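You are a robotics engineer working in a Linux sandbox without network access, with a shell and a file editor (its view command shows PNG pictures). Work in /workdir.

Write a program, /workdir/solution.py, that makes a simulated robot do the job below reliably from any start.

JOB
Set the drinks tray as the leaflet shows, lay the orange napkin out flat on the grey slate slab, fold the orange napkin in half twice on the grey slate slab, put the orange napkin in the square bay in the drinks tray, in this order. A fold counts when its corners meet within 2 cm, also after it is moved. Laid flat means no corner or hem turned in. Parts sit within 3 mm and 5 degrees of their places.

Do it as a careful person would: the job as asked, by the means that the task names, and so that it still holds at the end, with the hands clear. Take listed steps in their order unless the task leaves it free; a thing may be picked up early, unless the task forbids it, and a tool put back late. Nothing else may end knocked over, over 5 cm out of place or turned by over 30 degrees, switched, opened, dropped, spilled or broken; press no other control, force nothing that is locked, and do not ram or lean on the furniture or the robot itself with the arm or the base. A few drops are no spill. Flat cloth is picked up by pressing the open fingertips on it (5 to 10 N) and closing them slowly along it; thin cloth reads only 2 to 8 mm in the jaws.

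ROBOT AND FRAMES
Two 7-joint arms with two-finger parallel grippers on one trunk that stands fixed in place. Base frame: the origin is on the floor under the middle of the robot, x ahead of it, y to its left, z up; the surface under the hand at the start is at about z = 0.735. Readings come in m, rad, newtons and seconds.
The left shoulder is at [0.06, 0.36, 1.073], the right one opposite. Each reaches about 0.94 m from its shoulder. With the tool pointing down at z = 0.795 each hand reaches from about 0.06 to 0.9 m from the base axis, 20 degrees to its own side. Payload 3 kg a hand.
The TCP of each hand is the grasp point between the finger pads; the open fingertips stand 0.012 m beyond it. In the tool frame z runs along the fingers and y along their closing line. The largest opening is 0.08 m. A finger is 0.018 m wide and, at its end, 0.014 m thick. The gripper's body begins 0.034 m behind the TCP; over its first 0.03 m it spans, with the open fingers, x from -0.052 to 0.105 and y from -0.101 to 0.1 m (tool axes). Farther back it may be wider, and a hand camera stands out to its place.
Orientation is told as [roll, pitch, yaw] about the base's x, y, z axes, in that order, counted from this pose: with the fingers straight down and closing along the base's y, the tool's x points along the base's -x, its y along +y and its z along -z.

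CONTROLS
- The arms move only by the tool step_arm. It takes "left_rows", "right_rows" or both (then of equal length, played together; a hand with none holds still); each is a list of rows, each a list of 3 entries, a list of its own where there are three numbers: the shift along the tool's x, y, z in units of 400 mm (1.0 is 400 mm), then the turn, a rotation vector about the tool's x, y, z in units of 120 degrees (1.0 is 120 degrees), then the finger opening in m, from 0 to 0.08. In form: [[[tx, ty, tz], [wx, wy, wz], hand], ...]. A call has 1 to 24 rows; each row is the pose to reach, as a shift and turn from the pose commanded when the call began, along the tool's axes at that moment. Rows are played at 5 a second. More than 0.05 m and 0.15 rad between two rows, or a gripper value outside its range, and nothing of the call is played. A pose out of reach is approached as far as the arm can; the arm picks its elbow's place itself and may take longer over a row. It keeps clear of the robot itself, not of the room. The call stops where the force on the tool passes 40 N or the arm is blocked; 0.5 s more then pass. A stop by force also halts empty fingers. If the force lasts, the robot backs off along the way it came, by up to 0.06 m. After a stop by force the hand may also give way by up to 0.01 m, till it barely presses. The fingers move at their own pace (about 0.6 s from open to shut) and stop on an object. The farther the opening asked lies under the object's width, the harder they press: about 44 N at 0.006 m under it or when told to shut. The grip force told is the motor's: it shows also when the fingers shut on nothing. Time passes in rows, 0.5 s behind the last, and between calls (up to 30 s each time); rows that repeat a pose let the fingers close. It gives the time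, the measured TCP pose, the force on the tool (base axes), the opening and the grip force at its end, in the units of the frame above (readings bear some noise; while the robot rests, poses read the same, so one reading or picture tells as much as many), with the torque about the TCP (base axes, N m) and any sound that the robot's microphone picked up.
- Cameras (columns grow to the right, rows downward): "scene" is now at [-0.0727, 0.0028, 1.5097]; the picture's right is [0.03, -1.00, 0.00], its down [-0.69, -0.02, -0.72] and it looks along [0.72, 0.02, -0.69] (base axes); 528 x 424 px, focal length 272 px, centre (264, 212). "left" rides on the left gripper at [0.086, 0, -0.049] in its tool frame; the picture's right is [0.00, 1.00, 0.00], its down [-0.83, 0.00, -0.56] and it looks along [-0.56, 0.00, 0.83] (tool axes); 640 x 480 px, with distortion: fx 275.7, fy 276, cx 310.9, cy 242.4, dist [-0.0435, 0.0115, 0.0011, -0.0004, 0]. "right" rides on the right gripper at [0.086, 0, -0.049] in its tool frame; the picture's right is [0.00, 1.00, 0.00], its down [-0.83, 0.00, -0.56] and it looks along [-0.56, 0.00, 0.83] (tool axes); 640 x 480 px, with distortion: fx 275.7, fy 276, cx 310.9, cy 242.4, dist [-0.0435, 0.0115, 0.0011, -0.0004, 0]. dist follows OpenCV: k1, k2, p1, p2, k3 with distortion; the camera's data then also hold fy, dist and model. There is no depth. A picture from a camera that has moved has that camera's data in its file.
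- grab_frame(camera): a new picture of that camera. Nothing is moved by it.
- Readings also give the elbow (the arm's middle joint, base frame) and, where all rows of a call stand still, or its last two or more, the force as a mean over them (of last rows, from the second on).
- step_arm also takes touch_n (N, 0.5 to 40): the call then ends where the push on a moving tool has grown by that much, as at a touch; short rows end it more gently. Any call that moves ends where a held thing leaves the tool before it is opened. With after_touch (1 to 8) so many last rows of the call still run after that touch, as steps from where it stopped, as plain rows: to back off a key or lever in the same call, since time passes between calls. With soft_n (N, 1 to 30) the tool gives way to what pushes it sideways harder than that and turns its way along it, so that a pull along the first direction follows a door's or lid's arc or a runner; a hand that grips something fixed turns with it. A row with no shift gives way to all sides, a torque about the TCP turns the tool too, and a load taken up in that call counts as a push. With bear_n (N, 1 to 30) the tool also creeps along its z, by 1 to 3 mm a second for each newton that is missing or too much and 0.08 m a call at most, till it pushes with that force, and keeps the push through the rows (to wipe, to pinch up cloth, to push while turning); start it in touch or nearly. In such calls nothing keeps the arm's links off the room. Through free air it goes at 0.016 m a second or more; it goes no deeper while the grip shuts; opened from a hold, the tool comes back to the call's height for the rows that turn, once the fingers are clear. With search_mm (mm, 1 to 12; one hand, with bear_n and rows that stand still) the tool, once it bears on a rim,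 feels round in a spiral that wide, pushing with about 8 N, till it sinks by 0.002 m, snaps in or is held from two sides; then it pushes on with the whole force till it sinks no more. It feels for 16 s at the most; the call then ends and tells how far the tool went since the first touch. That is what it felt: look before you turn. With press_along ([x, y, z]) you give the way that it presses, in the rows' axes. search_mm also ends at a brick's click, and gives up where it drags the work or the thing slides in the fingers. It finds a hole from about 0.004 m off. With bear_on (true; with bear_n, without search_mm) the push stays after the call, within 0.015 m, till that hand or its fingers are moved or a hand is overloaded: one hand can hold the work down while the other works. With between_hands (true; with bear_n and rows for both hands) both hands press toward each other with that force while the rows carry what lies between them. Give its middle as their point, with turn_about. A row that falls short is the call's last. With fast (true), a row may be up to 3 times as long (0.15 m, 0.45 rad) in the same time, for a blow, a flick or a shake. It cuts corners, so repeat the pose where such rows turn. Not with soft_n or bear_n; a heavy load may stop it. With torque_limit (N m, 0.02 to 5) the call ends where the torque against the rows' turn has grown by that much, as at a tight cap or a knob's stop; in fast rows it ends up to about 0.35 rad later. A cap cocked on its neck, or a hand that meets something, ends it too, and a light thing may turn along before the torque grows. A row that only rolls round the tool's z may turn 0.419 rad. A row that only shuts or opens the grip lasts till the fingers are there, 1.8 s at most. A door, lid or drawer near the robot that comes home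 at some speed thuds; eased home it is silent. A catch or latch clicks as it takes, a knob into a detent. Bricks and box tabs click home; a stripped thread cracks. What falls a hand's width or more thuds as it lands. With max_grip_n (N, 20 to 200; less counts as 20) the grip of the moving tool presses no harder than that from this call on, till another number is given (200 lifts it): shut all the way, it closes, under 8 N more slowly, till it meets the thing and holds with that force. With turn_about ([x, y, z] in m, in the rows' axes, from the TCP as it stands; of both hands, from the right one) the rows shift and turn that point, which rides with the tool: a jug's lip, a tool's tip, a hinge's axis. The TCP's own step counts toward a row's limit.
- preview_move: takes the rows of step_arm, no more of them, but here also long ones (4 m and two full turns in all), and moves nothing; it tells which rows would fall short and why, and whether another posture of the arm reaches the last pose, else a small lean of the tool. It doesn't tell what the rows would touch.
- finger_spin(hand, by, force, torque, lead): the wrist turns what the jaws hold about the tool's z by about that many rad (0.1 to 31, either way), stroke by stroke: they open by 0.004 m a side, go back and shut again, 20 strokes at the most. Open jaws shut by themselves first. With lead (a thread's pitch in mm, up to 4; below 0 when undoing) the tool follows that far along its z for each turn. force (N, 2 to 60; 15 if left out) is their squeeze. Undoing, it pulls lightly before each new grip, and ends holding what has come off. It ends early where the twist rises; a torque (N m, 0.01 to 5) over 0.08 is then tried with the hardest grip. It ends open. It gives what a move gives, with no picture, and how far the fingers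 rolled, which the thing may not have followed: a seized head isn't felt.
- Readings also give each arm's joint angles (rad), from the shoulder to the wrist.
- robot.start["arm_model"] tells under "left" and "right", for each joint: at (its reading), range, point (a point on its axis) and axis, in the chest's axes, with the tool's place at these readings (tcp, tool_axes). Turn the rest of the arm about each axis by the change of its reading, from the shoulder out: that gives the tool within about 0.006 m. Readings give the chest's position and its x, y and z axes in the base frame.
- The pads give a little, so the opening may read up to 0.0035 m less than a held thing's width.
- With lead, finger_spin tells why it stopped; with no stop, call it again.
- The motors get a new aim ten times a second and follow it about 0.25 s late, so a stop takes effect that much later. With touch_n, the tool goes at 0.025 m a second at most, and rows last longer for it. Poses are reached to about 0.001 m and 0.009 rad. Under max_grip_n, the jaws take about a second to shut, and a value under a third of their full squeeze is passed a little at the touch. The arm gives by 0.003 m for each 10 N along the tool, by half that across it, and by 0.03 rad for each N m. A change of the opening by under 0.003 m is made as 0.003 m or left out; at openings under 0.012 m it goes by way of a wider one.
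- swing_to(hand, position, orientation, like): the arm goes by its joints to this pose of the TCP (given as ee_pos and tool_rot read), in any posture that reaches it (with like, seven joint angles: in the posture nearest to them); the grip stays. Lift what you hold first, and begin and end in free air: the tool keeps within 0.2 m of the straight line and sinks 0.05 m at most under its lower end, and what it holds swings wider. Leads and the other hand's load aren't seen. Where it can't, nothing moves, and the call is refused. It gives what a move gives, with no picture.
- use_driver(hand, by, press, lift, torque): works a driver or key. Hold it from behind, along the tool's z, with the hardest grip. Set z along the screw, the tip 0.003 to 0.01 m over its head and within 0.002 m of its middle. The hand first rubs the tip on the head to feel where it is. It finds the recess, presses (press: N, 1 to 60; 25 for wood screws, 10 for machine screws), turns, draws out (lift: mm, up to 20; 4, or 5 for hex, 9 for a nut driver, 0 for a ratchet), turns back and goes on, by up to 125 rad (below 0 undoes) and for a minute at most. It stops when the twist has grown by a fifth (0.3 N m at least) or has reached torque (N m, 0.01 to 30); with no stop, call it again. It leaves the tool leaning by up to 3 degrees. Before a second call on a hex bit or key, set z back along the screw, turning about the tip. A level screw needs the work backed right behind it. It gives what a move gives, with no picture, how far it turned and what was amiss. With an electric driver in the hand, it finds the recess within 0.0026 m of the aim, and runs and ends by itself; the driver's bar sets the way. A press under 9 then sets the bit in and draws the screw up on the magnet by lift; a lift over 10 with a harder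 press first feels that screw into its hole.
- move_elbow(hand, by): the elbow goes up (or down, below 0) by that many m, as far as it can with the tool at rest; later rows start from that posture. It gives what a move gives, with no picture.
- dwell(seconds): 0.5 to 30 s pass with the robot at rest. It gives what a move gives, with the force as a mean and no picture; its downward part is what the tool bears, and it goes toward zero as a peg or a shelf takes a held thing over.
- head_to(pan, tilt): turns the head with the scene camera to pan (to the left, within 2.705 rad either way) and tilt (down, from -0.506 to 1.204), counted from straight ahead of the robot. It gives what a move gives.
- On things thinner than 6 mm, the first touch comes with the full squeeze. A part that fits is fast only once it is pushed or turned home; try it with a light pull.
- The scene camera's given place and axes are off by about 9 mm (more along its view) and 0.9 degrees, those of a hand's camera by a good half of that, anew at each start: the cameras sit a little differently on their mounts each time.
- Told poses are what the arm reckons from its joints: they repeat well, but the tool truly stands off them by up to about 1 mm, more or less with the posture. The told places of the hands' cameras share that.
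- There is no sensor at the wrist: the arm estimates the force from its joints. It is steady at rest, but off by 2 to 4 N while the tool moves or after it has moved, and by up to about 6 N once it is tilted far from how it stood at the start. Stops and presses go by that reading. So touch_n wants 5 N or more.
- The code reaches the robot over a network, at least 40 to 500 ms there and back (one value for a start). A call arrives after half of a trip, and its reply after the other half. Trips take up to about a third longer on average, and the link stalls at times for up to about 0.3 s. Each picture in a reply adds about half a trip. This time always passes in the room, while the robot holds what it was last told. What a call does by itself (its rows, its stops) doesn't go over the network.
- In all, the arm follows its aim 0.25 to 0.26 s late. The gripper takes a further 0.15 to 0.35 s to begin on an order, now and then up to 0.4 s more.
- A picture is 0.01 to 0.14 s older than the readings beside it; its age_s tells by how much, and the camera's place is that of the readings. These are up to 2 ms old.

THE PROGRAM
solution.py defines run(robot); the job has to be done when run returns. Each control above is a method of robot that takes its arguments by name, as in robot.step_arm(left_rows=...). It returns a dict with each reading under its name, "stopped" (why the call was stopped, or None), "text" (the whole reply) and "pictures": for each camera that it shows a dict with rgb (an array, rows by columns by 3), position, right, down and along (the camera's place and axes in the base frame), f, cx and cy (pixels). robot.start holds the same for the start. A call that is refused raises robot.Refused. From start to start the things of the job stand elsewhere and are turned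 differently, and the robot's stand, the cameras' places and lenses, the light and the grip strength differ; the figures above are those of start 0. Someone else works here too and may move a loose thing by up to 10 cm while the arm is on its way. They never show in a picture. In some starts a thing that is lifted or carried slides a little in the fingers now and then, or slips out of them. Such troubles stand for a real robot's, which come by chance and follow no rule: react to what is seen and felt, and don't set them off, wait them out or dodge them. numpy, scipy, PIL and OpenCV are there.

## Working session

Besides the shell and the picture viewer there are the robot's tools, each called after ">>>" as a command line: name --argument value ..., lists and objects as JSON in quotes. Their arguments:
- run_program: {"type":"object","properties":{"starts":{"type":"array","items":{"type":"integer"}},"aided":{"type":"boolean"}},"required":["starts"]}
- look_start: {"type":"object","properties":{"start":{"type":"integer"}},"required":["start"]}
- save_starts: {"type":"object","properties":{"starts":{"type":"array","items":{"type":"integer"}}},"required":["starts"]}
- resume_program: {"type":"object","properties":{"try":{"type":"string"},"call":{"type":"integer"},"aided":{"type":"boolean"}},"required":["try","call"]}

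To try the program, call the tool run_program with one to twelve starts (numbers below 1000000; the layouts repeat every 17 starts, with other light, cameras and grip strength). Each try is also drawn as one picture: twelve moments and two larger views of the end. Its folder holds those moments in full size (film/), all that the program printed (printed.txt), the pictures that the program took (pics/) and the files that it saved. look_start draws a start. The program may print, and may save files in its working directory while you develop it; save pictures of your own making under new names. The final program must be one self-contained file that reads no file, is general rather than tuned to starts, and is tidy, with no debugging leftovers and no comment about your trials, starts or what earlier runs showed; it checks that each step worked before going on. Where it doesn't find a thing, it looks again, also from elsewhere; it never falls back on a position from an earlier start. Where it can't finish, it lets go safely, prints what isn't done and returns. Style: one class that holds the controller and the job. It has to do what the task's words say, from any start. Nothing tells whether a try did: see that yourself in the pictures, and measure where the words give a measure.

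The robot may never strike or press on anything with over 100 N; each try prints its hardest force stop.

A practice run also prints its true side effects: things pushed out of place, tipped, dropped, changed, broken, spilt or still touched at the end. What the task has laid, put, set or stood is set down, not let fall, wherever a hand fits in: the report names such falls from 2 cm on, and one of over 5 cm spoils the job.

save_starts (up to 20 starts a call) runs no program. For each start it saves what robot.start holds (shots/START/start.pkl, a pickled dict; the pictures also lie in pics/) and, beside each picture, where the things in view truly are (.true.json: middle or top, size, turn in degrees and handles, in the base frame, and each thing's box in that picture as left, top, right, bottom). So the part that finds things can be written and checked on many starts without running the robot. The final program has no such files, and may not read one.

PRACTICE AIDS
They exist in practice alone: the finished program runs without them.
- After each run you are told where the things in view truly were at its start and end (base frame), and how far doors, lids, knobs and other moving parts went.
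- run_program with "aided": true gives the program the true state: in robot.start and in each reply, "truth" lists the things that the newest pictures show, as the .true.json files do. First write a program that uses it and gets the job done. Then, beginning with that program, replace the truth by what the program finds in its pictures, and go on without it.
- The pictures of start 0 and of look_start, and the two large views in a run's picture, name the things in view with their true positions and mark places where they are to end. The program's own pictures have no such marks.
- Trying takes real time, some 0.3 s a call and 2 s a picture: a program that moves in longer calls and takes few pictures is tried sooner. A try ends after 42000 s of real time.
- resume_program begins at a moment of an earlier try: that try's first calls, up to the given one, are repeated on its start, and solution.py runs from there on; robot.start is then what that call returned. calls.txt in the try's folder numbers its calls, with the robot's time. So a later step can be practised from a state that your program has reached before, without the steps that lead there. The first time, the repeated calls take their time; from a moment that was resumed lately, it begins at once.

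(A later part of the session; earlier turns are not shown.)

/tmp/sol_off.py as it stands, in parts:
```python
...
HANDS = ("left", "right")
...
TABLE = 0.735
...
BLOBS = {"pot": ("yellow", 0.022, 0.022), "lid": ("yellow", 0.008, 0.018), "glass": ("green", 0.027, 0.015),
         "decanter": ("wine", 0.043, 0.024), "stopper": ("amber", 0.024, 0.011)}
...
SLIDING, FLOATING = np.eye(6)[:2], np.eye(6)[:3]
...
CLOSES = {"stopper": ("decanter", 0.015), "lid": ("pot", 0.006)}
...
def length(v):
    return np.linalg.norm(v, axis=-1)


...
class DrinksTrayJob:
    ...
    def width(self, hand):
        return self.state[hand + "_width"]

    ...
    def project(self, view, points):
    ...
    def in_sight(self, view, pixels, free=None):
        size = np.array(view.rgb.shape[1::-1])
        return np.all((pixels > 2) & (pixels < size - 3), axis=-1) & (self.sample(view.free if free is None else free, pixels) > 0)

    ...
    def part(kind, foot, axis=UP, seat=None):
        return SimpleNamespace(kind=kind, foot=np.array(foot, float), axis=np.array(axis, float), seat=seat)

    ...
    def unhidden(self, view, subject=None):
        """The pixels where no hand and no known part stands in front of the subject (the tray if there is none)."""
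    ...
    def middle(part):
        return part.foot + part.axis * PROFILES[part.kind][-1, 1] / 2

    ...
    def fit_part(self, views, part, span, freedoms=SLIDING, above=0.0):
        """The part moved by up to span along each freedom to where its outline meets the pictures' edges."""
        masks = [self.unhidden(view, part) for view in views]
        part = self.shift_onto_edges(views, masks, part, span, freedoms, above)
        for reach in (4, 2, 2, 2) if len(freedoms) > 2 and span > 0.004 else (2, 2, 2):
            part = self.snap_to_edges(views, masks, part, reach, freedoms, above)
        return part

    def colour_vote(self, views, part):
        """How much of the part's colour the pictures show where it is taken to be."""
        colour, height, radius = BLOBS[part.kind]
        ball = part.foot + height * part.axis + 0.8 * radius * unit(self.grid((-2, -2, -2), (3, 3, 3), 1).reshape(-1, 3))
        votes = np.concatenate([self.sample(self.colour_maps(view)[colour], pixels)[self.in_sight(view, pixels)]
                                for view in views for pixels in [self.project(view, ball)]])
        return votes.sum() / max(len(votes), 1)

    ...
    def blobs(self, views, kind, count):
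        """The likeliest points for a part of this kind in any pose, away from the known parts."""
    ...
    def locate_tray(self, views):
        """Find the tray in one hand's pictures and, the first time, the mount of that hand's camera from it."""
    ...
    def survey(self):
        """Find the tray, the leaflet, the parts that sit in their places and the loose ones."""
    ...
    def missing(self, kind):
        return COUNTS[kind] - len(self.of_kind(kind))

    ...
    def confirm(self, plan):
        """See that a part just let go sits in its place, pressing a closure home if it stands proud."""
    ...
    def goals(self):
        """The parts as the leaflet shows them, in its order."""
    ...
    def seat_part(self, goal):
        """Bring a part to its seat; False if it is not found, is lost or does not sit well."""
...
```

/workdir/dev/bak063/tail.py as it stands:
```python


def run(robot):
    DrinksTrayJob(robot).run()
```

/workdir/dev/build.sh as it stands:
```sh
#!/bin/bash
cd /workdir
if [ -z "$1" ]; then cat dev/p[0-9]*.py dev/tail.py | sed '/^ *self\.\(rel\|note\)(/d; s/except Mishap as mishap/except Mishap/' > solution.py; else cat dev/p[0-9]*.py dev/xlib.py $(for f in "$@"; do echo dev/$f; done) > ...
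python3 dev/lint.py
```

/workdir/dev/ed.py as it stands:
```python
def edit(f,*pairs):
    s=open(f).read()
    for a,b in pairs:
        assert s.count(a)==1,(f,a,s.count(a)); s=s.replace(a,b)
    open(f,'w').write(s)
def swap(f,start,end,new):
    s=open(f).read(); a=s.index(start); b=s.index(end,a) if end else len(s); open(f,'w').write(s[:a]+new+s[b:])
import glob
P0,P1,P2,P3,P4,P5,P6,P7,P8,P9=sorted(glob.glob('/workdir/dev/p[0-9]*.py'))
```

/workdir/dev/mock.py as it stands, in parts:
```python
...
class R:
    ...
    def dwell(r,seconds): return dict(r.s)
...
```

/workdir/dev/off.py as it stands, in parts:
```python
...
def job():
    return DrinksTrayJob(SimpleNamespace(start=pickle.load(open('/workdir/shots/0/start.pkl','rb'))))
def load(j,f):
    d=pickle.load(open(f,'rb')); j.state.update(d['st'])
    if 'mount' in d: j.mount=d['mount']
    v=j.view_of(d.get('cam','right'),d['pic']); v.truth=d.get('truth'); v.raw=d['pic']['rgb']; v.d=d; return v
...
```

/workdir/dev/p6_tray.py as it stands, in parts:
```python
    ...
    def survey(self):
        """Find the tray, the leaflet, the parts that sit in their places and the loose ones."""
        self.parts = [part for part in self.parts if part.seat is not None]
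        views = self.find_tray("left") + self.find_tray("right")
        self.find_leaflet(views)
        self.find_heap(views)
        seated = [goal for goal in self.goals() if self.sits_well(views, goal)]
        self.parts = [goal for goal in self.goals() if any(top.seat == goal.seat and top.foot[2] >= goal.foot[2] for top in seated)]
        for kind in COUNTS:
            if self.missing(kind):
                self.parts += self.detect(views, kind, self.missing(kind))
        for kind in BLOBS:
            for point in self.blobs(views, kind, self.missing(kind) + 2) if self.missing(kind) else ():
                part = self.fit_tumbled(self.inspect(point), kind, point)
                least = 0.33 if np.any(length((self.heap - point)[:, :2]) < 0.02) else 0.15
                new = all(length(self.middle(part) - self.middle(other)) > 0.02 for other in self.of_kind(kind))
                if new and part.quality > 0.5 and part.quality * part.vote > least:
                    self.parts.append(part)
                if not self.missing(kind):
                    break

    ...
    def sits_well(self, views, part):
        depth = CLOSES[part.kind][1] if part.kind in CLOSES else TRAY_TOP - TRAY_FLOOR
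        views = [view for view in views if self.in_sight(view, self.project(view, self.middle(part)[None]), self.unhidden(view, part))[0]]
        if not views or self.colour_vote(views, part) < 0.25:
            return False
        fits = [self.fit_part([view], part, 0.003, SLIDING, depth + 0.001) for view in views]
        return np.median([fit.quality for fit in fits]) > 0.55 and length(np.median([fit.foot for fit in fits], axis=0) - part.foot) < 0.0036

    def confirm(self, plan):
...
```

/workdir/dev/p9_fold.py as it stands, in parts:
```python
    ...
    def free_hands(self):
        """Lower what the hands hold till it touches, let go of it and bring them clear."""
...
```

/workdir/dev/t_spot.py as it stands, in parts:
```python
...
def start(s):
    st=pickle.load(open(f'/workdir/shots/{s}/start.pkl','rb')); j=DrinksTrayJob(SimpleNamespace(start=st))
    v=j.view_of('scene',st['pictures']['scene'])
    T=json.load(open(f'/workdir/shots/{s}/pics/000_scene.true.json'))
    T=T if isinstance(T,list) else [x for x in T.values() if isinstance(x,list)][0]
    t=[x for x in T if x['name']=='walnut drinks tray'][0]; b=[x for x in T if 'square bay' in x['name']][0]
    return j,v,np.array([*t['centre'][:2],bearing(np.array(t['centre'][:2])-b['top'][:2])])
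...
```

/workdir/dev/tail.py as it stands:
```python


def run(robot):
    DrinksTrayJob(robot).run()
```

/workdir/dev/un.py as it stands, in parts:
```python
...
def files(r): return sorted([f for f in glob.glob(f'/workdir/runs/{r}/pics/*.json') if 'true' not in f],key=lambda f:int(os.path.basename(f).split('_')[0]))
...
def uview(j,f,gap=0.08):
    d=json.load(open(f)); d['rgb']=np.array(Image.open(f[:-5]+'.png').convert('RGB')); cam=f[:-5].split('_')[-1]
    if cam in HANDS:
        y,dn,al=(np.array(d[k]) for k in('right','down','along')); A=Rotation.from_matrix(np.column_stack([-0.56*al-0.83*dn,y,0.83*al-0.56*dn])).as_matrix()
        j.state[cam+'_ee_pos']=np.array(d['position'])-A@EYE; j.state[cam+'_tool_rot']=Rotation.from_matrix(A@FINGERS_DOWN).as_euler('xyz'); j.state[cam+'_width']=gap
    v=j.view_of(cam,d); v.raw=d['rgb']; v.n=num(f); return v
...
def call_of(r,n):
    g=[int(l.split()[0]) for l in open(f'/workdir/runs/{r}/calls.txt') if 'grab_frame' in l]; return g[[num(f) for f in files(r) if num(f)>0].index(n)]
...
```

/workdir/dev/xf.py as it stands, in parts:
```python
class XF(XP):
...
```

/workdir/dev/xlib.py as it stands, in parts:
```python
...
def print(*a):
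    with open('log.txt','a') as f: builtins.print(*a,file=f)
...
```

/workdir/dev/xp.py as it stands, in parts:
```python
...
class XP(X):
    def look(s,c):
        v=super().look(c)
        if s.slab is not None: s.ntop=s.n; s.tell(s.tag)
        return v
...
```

```bash
cd /workdir && cat > dev/t_seat0.py <<'E'
# collect the last survey's views of unaided runs
exec(open('/workdir/dev/un.py').read())
for r in sys.argv[1:]:
    st=pickle.load(open(f'/workdir/dev/tops/{r}.pk','rb'))[0]; j=job(); j.__dict__.update(st)
    F=files(r); k=None
    for i,f in enumerate(F):
        d=json.load(open(f))
        if 'left' in f and abs(d['position'][2]-TABLE-0.33)<0.004 and d['along'][2]<-0.97: k=i; break
    if k is None: continue
    vs=[uview(j,f) for f in F[k-11:k]]
    out=[]
    for v in vs: v.rgb=None; v.free=np.packbits(v.free)
    pickle.dump((st,vs),open(f'/workdir/dev/last/{r}.pk','wb')); print(r,[v.camera[0]+str(v.n) for v in vs])
E
mkdir -p dev/last; python3 dev/t_seat0.py $(cd runs; ls -d 058_* 063_*) | cut -c1-120 | head -5
cat > dev/t_seat1.py <<'E'
exec(open('/workdir/dev/un.py').read())
import time
def loadlast(f):
    st,vs=pickle.load(open(f,'rb')); j=job(); j.__dict__.update(st)
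    for v in vs: v.rgb=cv2.GaussianBlur(np.asarray(v.raw,np.float32),(0,0),0.6); v.free=np.unpackbits(v.free)[:480*640].reshape(480,640)
    j.parts=j.goals(); j.locate_tray(vs[:5]); j.locate_tray(vs[5:]); j.parts=j.goals()
    return j,vs
if __name__=='__main__':
  for f in sorted(glob.glob('/workdir/dev/last/*.pk'))[int(sys.argv[1])::2]:
    j,vs=loadlast(f); s=f[-6:-3]
    for g in (j.parts[1],j.parts[3]):
        depth=CLOSES[g.kind][1]
        W=[v for v in vs if j.in_sight(v,j.project(v,j.middle(g)[None]),j.unhidden(v,g))[0]]
        fits=[j.fit_part([v],g,0.003,SLIDING,depth+0.001) for v in W]
        J=j.fit_part(W,g,0.003,FLOATING,depth+0.001)
        s+=f' | {g.kind} n{len(W)} q{np.median([x.quality for x in fits]):.2f} med{1e3*length(np.median([x.foot for x in fits],axis=0)-g.foot):.1f} dist{1e3*np.median([length(x.foot-g.foot) for x in fits]):.1f} J{J.quality:.2f} {(1e3*(J.foot-g.foot)).round(1)}'
    print(s,flush=True)
E
(python3 dev/t_seat1.py 0 > /tmp/a1.txt 2>&1 & python3 dev/t_seat1.py 1 > /tmp/a2.txt 2>&1; wait); sort /tmp/a1.txt /tmp/a2.txt | cut -c1-200
```

```text
058_start190 ['l243', 'l245', 'l247', 'l249', 'l252', 'r257', 'r259', 'r262', 'r264', 'r266', 'r268']
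058_start191 ['l284', 'l286', 'l288', 'l290', 'l292', 'r298', 'r300', 'r302', 'r304', 'r307', 'r309']
058_start192 ['l296', 'l299', 'l301', 'l303', 'l305', 'r311', 'r313', 'r315', 'r317', 'r319', 'r321']
058_start193 ['l291', 'l293', 'l295', 'l298', 'l300', 'r304', 'r306', 'r308', 'r311', 'r313', 'r315']
058_start194 ['l295', 'l297', 'l299', 'l301', 'l303', 'r310', 'r312', 'r314', 'r316', 'r318', 'r320']
190 | stopper n4 q0.95 med0.3 dist0.9 J0.91 [ 1.2 -0.1 -0.4] | lid n11 q1.00 med0.7 dist1.2 J0.99 [ 0.7 -0.8 -1.3]
191 | stopper n7 q0.91 med1.8 dist1.9 J0.84 [-0.6 -0.1 -0.6] | lid n11 q1.00 med0.5 dist1.6 J0.99 [ 0.1  0.  -1.6]
192 | stopper n7 q0.95 med1.8 dist1.9 J0.92 [ 1.3 -1.1 -0.5] | lid n7 q0.97 med0.8 dist1.2 J0.97 [ 1.3 -0.7 -1.7]
193 | stopper n7 q0.95 med1.9 dist1.8 J0.77 [ 1.5  0.8 -1.1] | lid n7 q0.98 med1.1 dist1.8 J0.94 [ 0.8  0.4 -2.3]
194 | stopper n7 q0.91 med3.4 dist4.1 J0.90 [ 1.2  2.3 -1.7] | lid n11 q0.98 med0.6 dist3.7 J0.99 [ 0.8  2.6 -2.8]
195 | stopper n5 q0.95 med0.6 dist2.2 J0.82 [ 2.1 -0.5 -1.9] | lid n11 q1.00 med1.5 dist2.6 J0.90 [ 1.9 -0.5 -1.5]
196 | stopper n6 q0.98 med1.2 dist1.2 J0.91 [ 1.2  1.2 -0.7] | lid n7 q0.95 med1.3 dist1.6 J0.96 [ 1.2  1.1 -1.9]
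197 | stopper n5 q0.95 med1.3 dist1.3 J0.93 [ 1.8  0.3 -1. ] | lid n11 q1.00 med0.5 dist1.9 J0.99 [-0.2 -0.2 -2. ]
198 | stopper n7 q0.88 med1.0 dist1.0 J0.88 [1.  0.1 0.1] | lid n10 q0.99 med0.5 dist1.0 J0.98 [ 0.2 -0.9 -1.4]
201 | stopper n7 q0.92 med0.5 dist1.3 J0.89 [ 0.9 -0.6 -1. ] | lid n11 q0.98 med1.3 dist1.7 J0.99 [-0.2 -1.1 -1.9]
202 | stopper n6 q0.96 med0.4 dist1.1 J0.80 [ 0.8 -0.1 -0.5] | lid n11 q1.00 med1.6 dist2.5 J0.98 [-1.1 -1.  -1.7]
203 | stopper n7 q0.90 med1.4 dist1.4 J0.68 [-0.6 -1.   0. ] | lid n11 q1.00 med1.9 dist2.2 J0.94 [-0.4 -1.5 -1.1]
204 | stopper n7 q0.93 med1.2 dist1.1 J0.87 [ 1.   0.6 -0.5] | lid n7 q0.96 med0.4 dist1.1 J0.95 [ 0.5  0.4 -1.3]
205 | stopper n7 q0.92 med0.4 dist0.6 J0.90 [ 0.3 -0.1  0.1] | lid n11 q1.00 med0.1 dist1.0 J0.98 [ 0.2 -0.3 -1.3]
206 | stopper n8 q0.86 med1.2 dist1.2 J0.83 [ 0.1 -1.3 -0. ] | lid n7 q0.97 med2.5 dist3.1 J0.96 [-1.1 -1.5 -1.6]
207 | stopper n5 q0.90 med1.1 dist1.2 J0.89 [ 1.  -0.1 -0.1] | lid n11 q1.00 med1.2 dist1.4 J0.98 [ 0.9 -1.4 -1.4]
208 | stopper n7 q0.67 med2.9 dist4.4 J0.64 [ 1.1 -1.4  2. ] | lid n10 q1.00 med0.7 dist1.2 J0.99 [ 0.  -0.4 -1.4]
209 | stopper n6 q0.94 med1.5 dist1.4 J0.81 [ 1.5  0.8 -0.5] | lid n7 q0.96 med1.1 dist1.7 J0.94 [ 0.7 -0.2 -1.9]
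210 | stopper n7 q0.97 med1.7 dist2.2 J0.80 [0.9 1.1 0.8] | lid n7 q1.00 med1.9 dist2.8 J0.93 [ 0.1  0.7 -2.9]
211 | stopper n5 q0.88 med1.3 dist1.3 J0.81 [ 1.4  0.1 -0.4] | lid n11 q1.00 med0.6 dist1.7 J0.98 [-0.2 -0.2 -1.5]
212 | stopper n6 q0.84 med1.5 dist1.6 J0.86 [ 1.6 -1.5 -0.8] | lid n11 q1.00 med1.3 dist1.7 J0.99 [-0.5 -0.9 -1.6]
213 | stopper n7 q0.93 med0.6 dist1.0 J0.88 [ 0.6 -0.1  0.1] | lid n7 q0.96 med2.3 dist2.8 J0.95 [-0.6 -0.7 -1.9]
```

```bash
cd /workdir && cat > /tmp/e1.py <<'E'
exec(open('/workdir/dev/ed.py').read())
edit(P6,("""        for kind in BLOBS:
            for point in self.blobs(views, kind, self.missing(kind) + 2) if self.missing(kind) else ():
""","""        for kind in filter(self.missing, BLOBS):
            askew = [self.middle(goal) for goal in self.goals() if goal.kind == kind and kind in CLOSES and self.colour_vote(views, goal) > 0.25]
            for point in self.blobs(views, kind, self.missing(kind) + 2) + askew:
"""),
("""        return np.median([fit.quality for fit in fits]) > 0.55 and length(np.median([fit.foot for fit in fits], axis=0) - part.foot) < 0.0036
""","""        clear = np.median([fit.quality for fit in fits]) > (0.75 if part.kind in CLOSES else 0.55)
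        return clear and length(np.median([fit.foot for fit in fits], axis=0) - part.foot) < 0.0036
"""))
E
python3 /tmp/e1.py; cat dev/x25.py; cat dev/xlib.py; cat dev/xf.py; cat dev/x20.py; sed -n 88,100p runs/063_start208/calls.txt; python3 - <<'E'
exec(open('/workdir/dev/un.py').read())
print([(n,call_of('063_start208',n)) for n in (97,100,106,108)])
E
```

```text
class XT(XF):
    def keep(s): pass
@guarded
def run(robot):
    import os
    r='058_start'+os.getcwd().split('start')[-1]
    st=pickle.load(open('/workdir/shots/0/start.pkl','rb')); st.pop('pictures'); st.update({k:v for k,v in robot.start.items() if k!='pictures'})
    st.update(robot.dwell(seconds=0.5))
    s=XT(SimpleNamespace(start=st)); s.robot=robot; d=pickle.load(open(f'/workdir/dev/{r}.pk','rb')); part=d.pop('part'); hand=d.pop('hand'); s.__dict__.update(d)
    s.opening={h:0.0 if s.held[h] else min(0.08,s.width(h)) for h in HANDS}
    goal=s.open_goals()[0]
    if not s.put(hand,goal,s.pose(hand)[1]): s.put_back(hand,part); print('BACK')
    else: print('CONFIRM',s.confirm(SimpleNamespace(hand=hand,goal=goal)))
    s.park(hand); s.tag='end'; s.look('scene')

import pickle, time, builtins
def print(*a):
    with open('log.txt','a') as f: builtins.print(*a,file=f)
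np.set_printoptions(precision=4,suppress=True,linewidth=200)
class X(DrinksTrayJob):
    t0=time.time(); n=0
    def log(s,m,h='left'):
        print(m,s.state['time_s'],round(time.time()-s.t0,1),s.state[h+'_ee_pos'],s.state[h+'_tool_rot'],s.state[h+'_ft_force'],s.state[h+'_width'],s.state[h+'_grasp_force'],(s.state['stopped'] or '')[:70],[l for l in s.state['text'].split('\n') if 'reach' in l or 'other arm' in l or 'sound' in l or 'search' in l or 'felt' in l])
    def snap(s,c,name=''):
        rep=s.robot.grab_frame(camera=c)
        s.n+=1
        pickle.dump(dict(mount=s.mount,white=s.white,tray=s.tray,parts=s.parts,held=s.held,pic=rep['pictures'][c],cam=c,truth=rep.get('truth'),st={k:v for k,v in s.state.items() if k not in('pictures',)}),open(f'{s.n:03d}{name}.pkl','wb'))
        if 'truth' in rep: s.state['truth']=rep['truth']
        return rep
    def nap(s):
        return [t for t in s.state['truth'] if 'napkin' in t['name']][0]
    def corners(s): return np.array(s.nap()['own_corners'])
    def yawto(s,h,p,yaw,pitch=0,opening=None,step=0.04):
        p0,R=s.pose(h); e=Rotation.from_matrix(R@FINGERS_DOWN).as_euler('xyz')
        mid=lambda q: bearing(q-s.shoulder[h])-SIDE[h]*0.785
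        p=np.array(p,float)
        y0=mid(p0)+wrap(e[2]-mid(p0)); y1=mid(p)+wrap(yaw-mid(p))
        return s.through(h,[(p0+(p-p0)*k,attitude(y0+(y1-y0)*k,e[1]+(pitch-e[1])*k,e[0]*(1-k))) for k in (1/3,2/3,1)],opening,step)
    def xpinch(s,h,xy,yaw,pitch=0,w=0.04,force=7,z0=0.765):
        s.yawto(h,at(xy,0.82),yaw,pitch,w); s.move(h,at(xy,z0))
        s.move(h,at(xy,0.735),step=0.005,touch_n=6); s.log('touch',h)
        s.fingers(h,[w,w]+list(np.arange(w-0.005,0.004,-0.005))+[0,0],bear_n=force)
        s.fingers(h,[0]); s.log('pinch',h)
    def play(s,paths,**o):
        r=super().play(paths,**o); s.left_to_go={h:np.round((s.pose(h)[0]-p[-1][0])*1e3,1) for h,p in paths.items()}
        if r or 'search_mm' in o or 'reach' in s.state['text'] or 'other arm' in s.state['text'] or 'sound' in s.state['text']:
            for h in paths: s.log(f'  !{h} {s.left_to_go[h]}',h)
        return r
    tag=''
    def look(s,c):
        return s.view_of(c,s.snap(c,s.tag)['pictures'][c])
    NAMES={'decanter':'decanter','stopper':'glass stopper','pot':'olive pot','lid':'pot lid','glass':'liqueur glass','ring':'stopper ring'}
    def err(s,p):
        T=[t for t in s.state.get('truth') or [] if t['name'].endswith(s.NAMES[p.kind])]
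        if not T: return None
        c=p.foot+p.axis*PROFILES[p.kind][-1,1]/2
        return np.round(min((c-t['centre'] for t in T),key=length)*1e3,1)
    def survey(s):
        s.tag='sv'; super().survey(); print('SURVEY',s.state['time_s'],s.tray,' '.join(f"{p.kind[:3]}({p.foot[0]:.2f},{p.foot[1]:.2f}){getattr(p,'vote',0)*getattr(p,'quality',0):.2f}" for p in s.parts))
    def plan_step(s,c,g):
        p=super().plan_step(c,g); print('PLAN',g.kind,p.hand,f'cost {p.cost:.1f}',np.round(np.degrees([p.pitch,p.take,p.put])),p.part.foot,p.goal.foot,'' if p.goal is g else f'RELAY {p.goal.axis}',s.state['time_s']); return p
    def take(s,p):
        s.tag='t'+p.part.kind; r=super().take(p); s.log(f' take {r}',p.hand); return r
    def put(s,h,g,a):
        s.tag='p'+g.kind; r=super().put(h,g,a); s.log(f' put {r} {s.err(g)}',h); return r
    def easiest_put(s,h,g):
        r=super().easiest_put(h,g); print('EASIEST',s.n,g.kind,g.foot,round(r[0],1),np.degrees(Rotation.from_matrix(r[1]@FINGERS_DOWN).as_euler('xyz')).round()); return r
    def fit_part(s,views,part,*a,**k):
        r=super().fit_part(views,part,*a,**k)
        if s.tag!='sv' and a[:1]!=(0.002,): print('   fit',s.n,r.kind,np.round((r.foot-part.foot)*1e3,1),np.round(np.degrees(r.axis-part.axis),1),f'q {r.quality:.2f} err',s.err(r))
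        return r
    def fit_tray(s,*a,**k):
        t=s.tray; r=super().fit_tray(*a,**k); print('   tray',s.n,np.round((s.tray-t)*1e3,1),np.round(r,2)); return r
    def fit_tumbled(s,v,k,c):
        t=time.time(); r=super().fit_tumbled(v,k,c); T=[t for t in s.state.get('truth') or [] if t['name'].endswith(s.NAMES[k])]
        T=min(T,key=lambda t:length(t['centre']-c),default={})
        print('TUMBLED',s.n,k,c,r.axis,f'q {r.quality:.2f} v {r.vote:.2f}',s.err(r),'tilt',round(np.degrees(np.arccos(r.axis[2]))),T.get('tilt'),round(time.time()-t)); return r
    def sits_well(s,v,p):
        r=super().sits_well(v,p)
        if (len(v)<3 and (not r or len(v)==2)) or (len(v)>2 and r!=any(q.kind==p.kind and q.seat==p.seat for q in s.parts) and p.kind!='pot'): print('SITS',s.n,p.kind,r,s.err(p))
        return r
    def check_held(s,v,*a):
        h=s.held[v.camera]; r=super().check_held(v,*a)
        if not r: print('UNCLEAR',s.n,h.kind)
        if s.held[v.camera] is not h: print('SLID',s.n,h.kind,(s.held[v.camera].foot-h.foot)*1e3,s.err(s.carried(v.camera)))
        return r
class XF(XP):
    def rel(s,m,cams=None):
        s.study(sorted(s.pinching)[:1] if cams is None else cams); C=s.corners()
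        for h in sorted(s.pinching):
            p,a=s.pose(h); R=(C-p-0.012*a[:,2])@a*[1,SIDE[h],-1]*1e3
            print('REL',m,h,round(s.width(h)*1e3,1),[r.round().astype(int).tolist() for r in R if length(r)<70])
    def pairs(s,m):
        C=s.corners(); print('C',m,np.round((C-[0,0,TABLE])*1e3).astype(int).tolist(),'top',round((s.nap()['top_z']-TABLE)*1e3),'open',s.nap()['lies_open'],'gaps',np.sort(np.round(length(C[:,None]-C[None])[np.triu_indices(4,1)]*1e3).astype(int)))
    def survey_napkin(s):
        n=super().survey_napkin()
        if s.steps_done>1: s.pairs(s.n)
        return n
    def see_round(s,*a):
        s.tag='bay'; n=super().see_round(*a)
        if n: print(f'NAP {n.share:.2f}',n.whole.astype(int),np.round(length(n.sides)*1e3).astype(int)); s.pairs('bay')
        return n
def traced(name):
    def f(s,*a,**k):
        print('DO',name,s.n,s.state['time_s']); return getattr(XP,name)(s,*a,**k)
    setattr(XF,name,f)
for name in 'open_out take_near_corners lay_out draw_hem fold stow turn_napkin'.split(): traced(name)
def quiet(name):
    g=getattr(XF,name)
    def f(s,*a):
        try: g(s,*a)
        except (IndexError,KeyError,TypeError): print('no truth',a[0])
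    setattr(XF,name,f)
quiet('rel'); quiet('pairs')
def swing_arm(s,h,p,a,q=None):
    r=XP.swing_arm(s,h,p,a,q); print('SWING',h,r,np.round(p,2),q is not None,np.round(s.state[h+'_joint angles'],2),np.round((s.pose(h)[0]-p)*1e3),s.state['stopped']); return r
XF.swing_arm=swing_arm
def hanging_share(s):
    n=s.ntop; s.tag='hang'; r=XP.hanging_share(s); s.tag='mid'; s.ntop=n; print(f'H{r:.2f}'); return r
XF.hanging_share=hanging_share
def leave(s):
    n=XP.leave_to_right_hand(s); print(f'L{n.share:.2f}' if n else 'L-'); return n
XF.leave_to_right_hand=leave
traced('wipe_corners'); traced('turn_over_edge')
def outermost(s,n,m):
    c=XP.outermost(s,n,m); d=length(c.point-s.pose('left' if 'left' in s.pinching else 'right')[0][:2])
    try: e='~%d'%(1e3*length(s.corners()[:,:2]-c.point).min())
    except Exception: e=''
    print('OUT','t' if 'left' in s.pinching else 'c','%d'%(1e3*d)+e); return c
XF.outermost=outermost
class XT(XF):
    def survey_napkin(s):
        s.t1=getattr(s,'t1',s.state['time_s'])
        if s.state['time_s']-s.t1>2600: raise Unfinished('time')
        return super().survey_napkin()
    def find_bay(s,h):
        s.tag='findbay'; r=super().find_bay(h); s.tag='mid'; return r
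@guarded
def run(robot):
    XT(robot).run(); print('END')
88 188.2 s step_arm
89 188.3 s grab_frame
90 189.3 s step_arm
91 191.4 s step_arm
92 191.5 s grab_frame
93 192.5 s step_arm
94 194.8 s step_arm
95 195.0 s grab_frame
96 196.9 s step_arm
97 199.6 s step_arm
98 199.7 s grab_frame
99 201.0 s step_arm
100 201.9 s step_arm
[(97, 77), (100, 80), (106, 85), (108, 87)]
```

```bash
cd /workdir && cat dev/p1_motion.py dev/p5_plan.py
```

```text
class DrinksTrayJob:
    def __init__(self, robot):
        self.robot = robot
        self.state = dict(robot.start)
        self.opening = {hand: 0.08 for hand in HANDS}
        chest = np.array(self.state["chest position"])
        self.shoulder = {hand: chest + self.state["arm_model"][hand]["point"][0] for hand in HANDS}
        self.mount = {camera: np.zeros(6) for camera in (*HANDS, "scene")}
        self.white = {camera: np.array([210.0, 203.0, 183.0]) for camera in self.mount}
        self.tray = self.slab = self.lanes = self.stage = None
        self.steps_done = 0
        self.parts = []
        self.held = {hand: None for hand in HANDS}
        self.pinching = set()
        self.creased_hem = NEAR
        self.leaflet = self.heap = np.zeros((0, 3))

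    # ------------------------------------------------------------------ motion

    def pose(self, hand):
        roll, pitch, yaw = self.state[hand + "_tool_rot"]
        return np.array(self.state[hand + "_ee_pos"]), attitude(yaw, pitch, roll)

    def width(self, hand):
        return self.state[hand + "_width"]

    def play(self, paths, **options):
        """Run equally long lists of (position, axes, opening), one a hand; gives the reason of a stop."""
        while any(paths.values()):
            lead = max(self.rows_needed(self.pose(hand), path[0], 0.048, 0.145) for hand, path in paths.items())
            paths = {hand: self.line(self.pose(hand), path[0], lead, path[0][2]) + path[1:] for hand, path in paths.items()}
            rows = {}
            for hand, path in paths.items():
                origin, axes = self.pose(hand)
                self.opening[hand] = path[:24][-1][2]
                rows[hand + "_rows"] = [[((p - origin) @ axes / 0.4).tolist(), (turn_between(axes, r) / np.radians(120)).tolist(), float(w)]
                                        for p, r, w in path[:24]]
            self.state.update(self.robot.step_arm(**rows, **options))
            if self.state["stopped"]:
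                return self.state["stopped"]
            paths = {hand: path[24:] for hand, path in paths.items()}
        return None

    @staticmethod
    def rows_needed(start, end, step, turn=0.13):
        return max(1, int(np.ceil(max(length(end[0] - start[0]) / step, length(turn_between(start[1], end[1])) / turn))))

    @staticmethod
    def line(start, end, count, opening):
        rotvec = turn_between(start[1], end[1])
        return [(start[0] + (end[0] - start[0]) * s, turned(start[1], rotvec * s), opening)
                for s in np.arange(1, count + 1) / count]

    def through(self, hand, poses, opening=None, step=0.04, **options):
        """Move one hand along straight lines through the poses."""
        opening = self.opening[hand] if opening is None else opening
        path, last = [], self.pose(hand)
        for pose in poses:
            path += self.line(last, pose, self.rows_needed(last, pose, step), opening)
            last = pose
        return self.play({hand: path}, **options)

    def move(self, hand, position=None, axes=None, opening=None, step=0.04, **options):
        position = self.pose(hand)[0] if position is None else np.asarray(position, float)
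        axes = self.pose(hand)[1] if axes is None else axes
        return self.through(hand, [(position, axes)], opening, step, **options)

    def together(self, routes, step=0.04, **options):
        """Move both hands in time with each other through as many poses each."""
        paths, last = {hand: [] for hand in routes}, {hand: self.pose(hand) for hand in routes}
        for poses in zip(*routes.values()):
            count = max(self.rows_needed(last[hand], pose, step) for hand, pose in zip(routes, poses))
            for hand, pose in zip(routes, poses):
                paths[hand] += self.line(last[hand], pose, count, self.opening[hand])
                last[hand] = pose
        return self.play(paths, **options)

    def fingers(self, hand, openings, **options):
        return self.play({hand: [(*self.pose(hand), w) for w in openings]}, **options)

    # ------------------------------------------------------ reach and clearance

    def wrist(self, hand, positions, axes):
        """Where the wrist is for these poses of the tool, with the arm as little stretched as can be."""
        along = axes[..., 2]
        flange = positions - WRIST_BACK * along
        home = at(self.shoulder[hand] - flange, 0.0)
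        return flange + WRIST_ASIDE * unit(home - np.sum(home * along, axis=-1)[..., None] * along)

    def spare_reach(self, hand, positions, axes):
        return ARM_LENGTH - length(self.wrist(hand, positions, axes) - self.shoulder[hand])

    def within_reach(self, hand, position, axes):
        short = max(0.0, 0.002 - self.spare_reach(hand, position, axes))
        return position + short * unit(at(self.shoulder[hand] - position, 0.0)), axes

    def easy_yaw(self, hand, position):
        """The yaw at which the last joint is in the middle of its range."""
        return bearing(position - self.shoulder[hand]) - SIDE[hand] * np.pi / 4

    def surface_points(self, part):
        profile = PROFILES[part.kind]
        levels = np.union1d(profile[:, 1], np.arange(0, profile[-1, 1], 0.012))
        circle = heading(np.linspace(0, 2 * np.pi, 16, endpoint=False))
        return self.to_room(part, np.concatenate([at(np.interp(z, profile[:, 1], profile[:, 0]) * circle, z) for z in levels]))

    def obstacles(self, leave_out=None):
        deck = self.grid(-TRAY_HALF, TRAY_HALF + 0.002, 0.017)
        deck = at(self.on_tray(deck[np.any(np.abs(deck - BAY_MIDDLE) > BAY_HALF - 0.002, axis=-1)]), TRAY_TOP)
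        corners = np.array([(1, 1), (-1, 1), (-1, -1), (1, -1), (1, 1)])
        walls = [at(self.on_tray(middle + half * np.linspace(corners[:-1], corners[1:], count).reshape(-1, 2)), TRAY_TOP)
                 for middle, half, count in ((0.0, TRAY_HALF, 40), (BAY_MIDDLE, BAY_HALF, 20))]
        parts = [self.surface_points(part) for part in self.parts if part is not leave_out]
        return np.concatenate([deck, *walls, at(self.on_tray(TRAY_HANDLES), TABLE + 0.02), self.leaflet, self.heap, *parts])

    def clearance(self, hand, positions, axes, opening, points):
        """For each of the tool's poses, the gap between the hand and the table or the nearest point."""
        points = points[length(points - positions.mean(axis=0)) < 0.33]
        points = np.vstack([points, [[9.0, 9.0, 9.0]]]).astype(np.float32)
        x, y, z = np.moveaxis((points - positions[:, None].astype(np.float32)) @ axes.astype(np.float32), -1, 0)

        def outside(*gaps):
            depth = np.minimum(np.max(gaps, axis=0).min(axis=1), 0)
            return np.sqrt(sum(np.maximum(gap, 0) ** 2 for gap in gaps).min(axis=1)) + depth

        def beyond(value, low, high):
            return np.abs(value - float(low + high) / 2) - float(high - low) / 2

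        gaps = [outside(*(beyond(v, a, b) for v, a, b in zip((x, y, z), low, high))) for low, high in HAND_BOXES]
        gaps += [outside(np.hypot(x, y) - radius, beyond(z, low, high)) for radius, low, high in HAND_DRUMS]
        thickness = 0.015 + 0.012 * ramp(-z, 0.008, 0.022)
        gaps.append(1.6 * outside(np.abs(x) - 0.01, np.abs(np.abs(y) - (opening + thickness) / 2) - thickness / 2, beyond(z, -0.035, 0.012)))
        wrist = self.wrist(hand, positions, axes)
        for back in (0.0, 0.08, 0.16):
            joint = wrist + back * unit(self.shoulder[hand] - wrist)
            gaps += [length(points - joint[:, None]).min(axis=1) - 0.075, joint[:, 2] - 0.06 - TABLE]
        gaps.append(positions[:, 2] + (axes[:, 2] @ HAND_CORNERS.T).min(axis=1) - TABLE)
        return np.min(gaps, axis=0)

    def lean_and_twist(self, hand, position, axes):
        """The tool's lean as a rotation vector, and its yaw counted within the range of the last joint."""
        lean = swing(-UP, axes[..., 2])
        yaw = bearing(-(rotation(-lean) @ axes)[..., 0])
        easy = self.easy_yaw(hand, position)
        return lean, easy + wrap(yaw - easy)

    def sweep(self, hand, start, end, count):
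        """Poses from start to end that take the wrist the way round that it can go."""
        (lean0, yaw0), (lean1, yaw1) = self.lean_and_twist(hand, *start), self.lean_and_twist(hand, *end)
        return [self.within_reach(hand, start[0] + (end[0] - start[0]) * s,
                                  rotation(lean0 + (lean1 - lean0) * s) @ attitude(yaw0 + (yaw1 - yaw0) * s))
                for s in np.linspace(0, 1, count)]

    def travel(self, hand, position, axes, opening=None):
        """Rise as little as clears everything on the way, go over and sink to the pose."""
        position, (here, facing) = np.asarray(position, float), self.pose(hand)
        points = self.obstacles()
        lowest = max(here[2], position[2])
        for height in np.arange(lowest, max(lowest, 1.06) + 0.001, 0.015):
            route = self.sweep(hand, (at(here, height), facing), (at(position, height), axes), 16)
            if all(self.passes(hand, pose, points) for pose in route):
                break
        rise = self.line(self.pose(hand), route[0], self.rows_needed(self.pose(hand), route[0], 0.03), self.opening[hand])
        opening = self.opening[hand] if opening is None else opening
        rows = sum(max(length(b[0] - a[0]) / 0.04, length(turn_between(a[1], b[1])) / 0.13) for a, b in zip(route, route[1:]))
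        over = [(*pose, opening) for pose in self.sweep(hand, route[0], route[-1], int(rows) + 2)]
        sink = self.line(route[-1], (position, axes), self.rows_needed(route[-1], (position, axes), 0.025), opening)
        return self.play({hand: rise + over + over[-1:] + sink})

    def passes(self, hand, pose, points):
        if self.held[hand]:
            load = self.surface_points(self.carried(hand, pose))
            centre = load.mean(axis=0)
            under = length((points - centre)[:, :2]) < length((load - centre)[:, :2]).max() + 0.015
            if points[under, 2].max(initial=TABLE) + 0.012 > load[:, 2].min():
                return False
        return self.clearance(hand, pose[0][None], pose[1][None], 0.07, points)[0] > 0.018

    def swing_arm(self, hand, position, axes, posture=None):
        """Go by the joints to this pose, in the posture nearest to a given one; False if the arm cannot."""
        options = {"like": list(posture)} if posture else {}
        angles = Rotation.from_matrix(axes @ FINGERS_DOWN).as_euler("xyz")
        try:
            self.state.update(self.robot.swing_to(hand=hand, position=position.tolist(), orientation=angles.tolist(), **options))
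        except self.robot.Refused:
            return False
        return True

    def park(self, hand):
        """Bring a hand out of the way, and its arm back to an easy posture."""
        rest = np.array([0.38, SIDE[hand] * 0.56, 1.03])
        axes = attitude(self.easy_yaw(hand, rest))
        if length(self.pose(hand)[0] - rest) > 0.02:
            self.travel(hand, rest, axes)
        x, _, z = self.pose(hand)[0]
        if z > TABLE + (0.08 if x < 0.52 else 0.2) and np.abs(np.subtract(self.state[hand + "_joint angles"], REST_POSTURE)).max() > 0.5:
            if not self.swing_arm(hand, rest, axes, REST_POSTURE) and self.swing_arm(hand, rest, axes):
                self.swing_arm(hand, rest, axes, REST_POSTURE)

    def make_room_for(self, hand):
        self.park(OTHER[hand])
        joints = self.state[hand + "_joint angles"]
        if (abs(joints[2]) > 1.0 or abs(joints[4]) > 2.0) and not self.held[hand] and hand not in self.pinching:
            self.park(hand)

    def inspect(self, point, count=3, distance=0.25):
        """Pictures of a point from sides as different as one hand can get to."""
        hand = "left" if point[1] > 0.03 else "right"
        pitches, yaws = (angles.ravel() for angles in np.meshgrid([0.9, 0.6, 0.3, 0.1, -0.1], YAWS[::2]))
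        axes = Rotation.from_euler("yz", np.c_[pitches, yaws]).as_matrix() @ FINGERS_DOWN
        positions, gazes = point - axes @ (EYE + distance * GAZE), axes @ GAZE
        twist = np.abs(self.lean_and_twist(hand, positions, axes)[1] - self.easy_yaw(hand, positions))
        room = self.clearance(hand, positions, axes, 0.08, self.obstacles())
        merit = np.minimum(20 * self.spare_reach(hand, positions, axes), 0) - 10 * (twist > 2.7) - 10 * (room < 0.02) - 0.02 * twist
        self.make_room_for(hand)
        views, apart = [], 2.0 - gazes[:, 2]
        for _ in range(count):
            best = np.argmax(merit + apart)
            apart = np.minimum(apart, length(gazes - gazes[best]))
            self.travel(hand, positions[best], axes[best], 0.08)
            views.append(self.look(hand))
        return views
```

```bash
cd /workdir && for r in 058_start19{0..8} 058_start201 050_start*; do rm -rf runs/$r/pics runs/$r/film; done; for r in runs/050_* runs/051_* runs/052_*; do rm -rf $r/pics $r/film; done; find runs -type f | wc -l
cat > dev/x26.py <<'E'
class XT(XF):
    def keep(s): pass
    def open_goals(s): return [g for g in super().open_goals() if g.kind in('decanter','stopper')]
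@guarded
def run(robot):
    st=pickle.load(open('/workdir/shots/0/start.pkl','rb')); st.pop('pictures'); st.update({k:v for k,v in robot.start.items() if k!='pictures'})
    st.update(robot.dwell(seconds=0.5))
    s=XT(SimpleNamespace(start=st)); s.robot=robot; s.__dict__.update(pickle.load(open('/workdir/runs/063_start208/state.pk','rb')))
    s.opening={h:min(0.08,s.width(h)) for h in HANDS}
    s.parts=[p for p in s.parts if p.kind not in('stopper','decanter')]+s.goals()[:2]
    print('CONFIRM',s.confirm(SimpleNamespace(hand='right',goal=s.parts[-1])))
    for _ in range(4):
        s.survey()
        if not s.open_goals(): break
        for goal in s.open_goals():
            if not s.seat_part(goal): break
    s.free_hands(); s.tag='end'; s.look('scene'); print('END')
E
dev/build.sh xp.py xf.py x26.py
```

```text
7401
UNUSED {'run'}
```

>>> resume_program --try "063_start208" --call 79 --aided true

```text
start 208: the program ran to its end; ended at 306 s after 58 calls; force stops 0; side effects: none; picture: runs/064_start208/film.png
truly, at the start (base frame, m): walnut drinks tray middle [0.787, -0.091, 0.746], turned -95.0 degrees; walnut wine decanter middle [0.877, -0.354, 0.799], turned -11.0 degrees; amber glass stopper middle [0.614, -0.13, 0.753], turned 113.0 degrees; green liqueur glass middle [0.559, 0.097, 0.762], turned -105.0 degrees; green liqueur glass middle [0.621, 0.028, 0.762], turned 128.0 degrees; green liqueur glass middle [0.628, -0.059, 0.762], turned 58.0 degrees; green liqueur glass middle [0.547, -0.119, 0.762], turned 57.0 degrees; green liqueur glass middle [0.622, -0.281, 0.762], turned 0.0 degrees; green liqueur glass middle [0.628, -0.203, 0.762], turned -123.0 degrees; yellow olive pot middle [0.668, -0.357, 0.759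], turned -78.0 degrees; yellow pot lid middle [0.577, -0.367, 0.75], turned 25.0 degrees; orange napkin middle [0.728, 0.286, 0.75], its own corners [[0.766, 0.341, 0.736], [0.786, 0.238, 0.736], [0.677, 0.166, 0.736], [0.679, 0.39, 0.737]], 40% lying open; grey slate slab top [0.72, 0.313, 0.735], turned 0.0 degrees; square bay in the drinks tray top [0.795, 0.003, 0.743], turned -95.0 degrees; green roof middle [0.645, 0.597, 0.759], turned -90.0 degrees; wooden stopper ring middle [0.738, -0.342, 0.743], turned -90.0 degrees
truly, at the end (base frame, m): walnut drinks tray middle [0.787, -0.091, 0.746], turned -95.0 degrees; walnut wine decanter middle [0.83, -0.131, 0.807], turned -25.0 degrees; amber glass stopper middle [0.912, -0.224, 0.754], turned -111.0 degrees; green liqueur glass middle [0.559, 0.097, 0.762], turned -105.0 degrees; green liqueur glass middle [0.621, 0.028, 0.762], turned 128.0 degrees; green liqueur glass middle [0.628, -0.059, 0.762], turned 58.0 degrees; green liqueur glass middle [0.547, -0.119, 0.762], turned 57.0 degrees; green liqueur glass middle [0.622, -0.281, 0.762], turned 0.0 degrees; green liqueur glass middle [0.628, -0.203, 0.762], turned -123.0 degrees; yellow olive pot middle [0.668, -0.357, 0.759], turned -78.0 degrees; yellow pot lid middle [0.577, -0.367, 0.75], turned 25.0 degrees; orange napkin middle [0.728, 0.286, 0.75], its own corners [[0.766, 0.341, 0.736], [0.786, 0.238, 0.736], [0.677, 0.166, 0.736], [0.679, 0.39, 0.737]], 40% lying open; grey slate slab top [0.72, 0.313, 0.735], turned 0.0 degrees; square bay in the drinks tray top [0.795, 0.003, 0.743], turned -95.0 degrees; wooden stopper ring middle [0.738, -0.342, 0.743], turned -90.0 degrees; leaflet middle [1.025, -0.048, 0.868], turned -91.0 degrees
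```

```bash
cd /workdir && grep -v "^   tray\|^SWING\|^   fit" runs/064_start208/log.txt | cut -c1-230 | head -60; ls runs/064_start208 | tr '\n' ' '
```

```text
SITS 1 stopper False [-5.2  5.3 -5.3]
SITS 3 stopper False [-82.3  94.4 121.7]
CONFIRM False
TUMBLED 17 stopper [0.64   0.2438 0.749 ] [-0.4363 -0.4086 -0.8017] q 0.35 v 0.35 [-274.7  466.3  -16. ] tilt 143 134 6
TUMBLED 20 stopper [0.7    0.3128 0.749 ] [-0.4746 -0.5495  0.6876] q 0.44 v 0.08 [-217.2  532.6    2.6] tilt 47 134 6
TUMBLED 23 stopper [ 0.904  -0.2212  0.749 ] [-0.6409  0.2728 -0.7176] q 0.89 v 0.90 [-0.1  1.5  0.1] tilt 136 134 6
SURVEY 305.3 [ 0.7867 -0.0902 -1.6502] dec(0.83,-0.13)0.00 pot(0.67,-0.36)0.66 lid(0.58,-0.37)0.65 gla(0.55,-0.12)0.78 gla(0.63,-0.06)0.77 gla(0.56,0.10)0.76 gla(0.63,-0.20)0.74 gla(0.62,-0.28)0.74 gla(0.62,0.03)0.70 rin(0.74,-0.3
PLAN stopper left cost inf [-140. -180. -180.] [ 0.9238 -0.2276  0.7675] [ 0.8297 -0.1297  0.857 ]  305.3
CRASH Traceback (most recent call last):
  File "solution.py", line 2260, in run
    try: f(robot)
         ~^^^^^^^
  File "solution.py", line 2322, in run
    if not s.seat_part(goal): break
           ~~~~~~~~~~~^^^^^^
  File "solution.py", line 1265, in seat_part
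    raise Unfinished(f"the hands cannot get at the {goal.kind}")
<run_path>.Unfinished: the hands cannot get at the stopper

001.pkl 002.pkl 003.pkl 004sv.pkl 005sv.pkl 006sv.pkl 007sv.pkl 008sv.pkl 009sv.pkl 010sv.pkl 011sv.pkl 012sv.pkl 013sv.pkl 014sv.pkl 015sv.pkl 016sv.pkl 017sv.pkl 018sv.pkl 019sv.pkl 020sv.pkl 021sv.pkl 022sv.pkl 023sv.pkl calls.txt film film.png log.txt pics printed.txt solution.py 
```

```bash
cd /workdir && grep -H "^SITS" runs/*/log.txt | grep -E "stopper|lid" | sed 's/runs.//; s/.log.txt//' | cut -c1-100 | head -50; grep -c "^PLAN \(stopper\|lid\)" runs/*/log.txt | awk -F: '{s+=$2} END {print s}'
```

```text
009_start0:SITS 73 stopper False [ -0.3   1.8 114.7]
009_start0:SITS 75 stopper False [ -0.4   1.2 114.7]
019_start12:SITS 37 lid False [-1.4  0.7  2.8]
019_start12:SITS 39 lid True [-1.4 -0.   2.8]
020_start15:SITS 54 lid False [0.3 0.9 2.8]
020_start15:SITS 56 lid False [0.4 1.  2.8]
020_start23:SITS 60 stopper False [-108.9  -84.2   91.6]
020_start29:SITS 73 lid False [-0.9 -1.5  2.8]
020_start29:SITS 75 lid True [-1.1 -1.2  2.8]
020_start29:SITS 106 lid False [-1.1 -1.5  2.8]
020_start42:SITS 106 lid False [-1.  -0.2  2.8]
020_start42:SITS 149 stopper False [-105.1  257.4    1.7]
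049_start146:SITS 26 stopper False [-1.9 -0.7 -0.3]
049_start146:SITS 28 stopper True [-1.9 -0.1 -0.3]
064_start208:SITS 1 stopper False [-5.2  5.3 -5.3]
064_start208:SITS 3 stopper False [-82.3  94.4 121.7]
116
```

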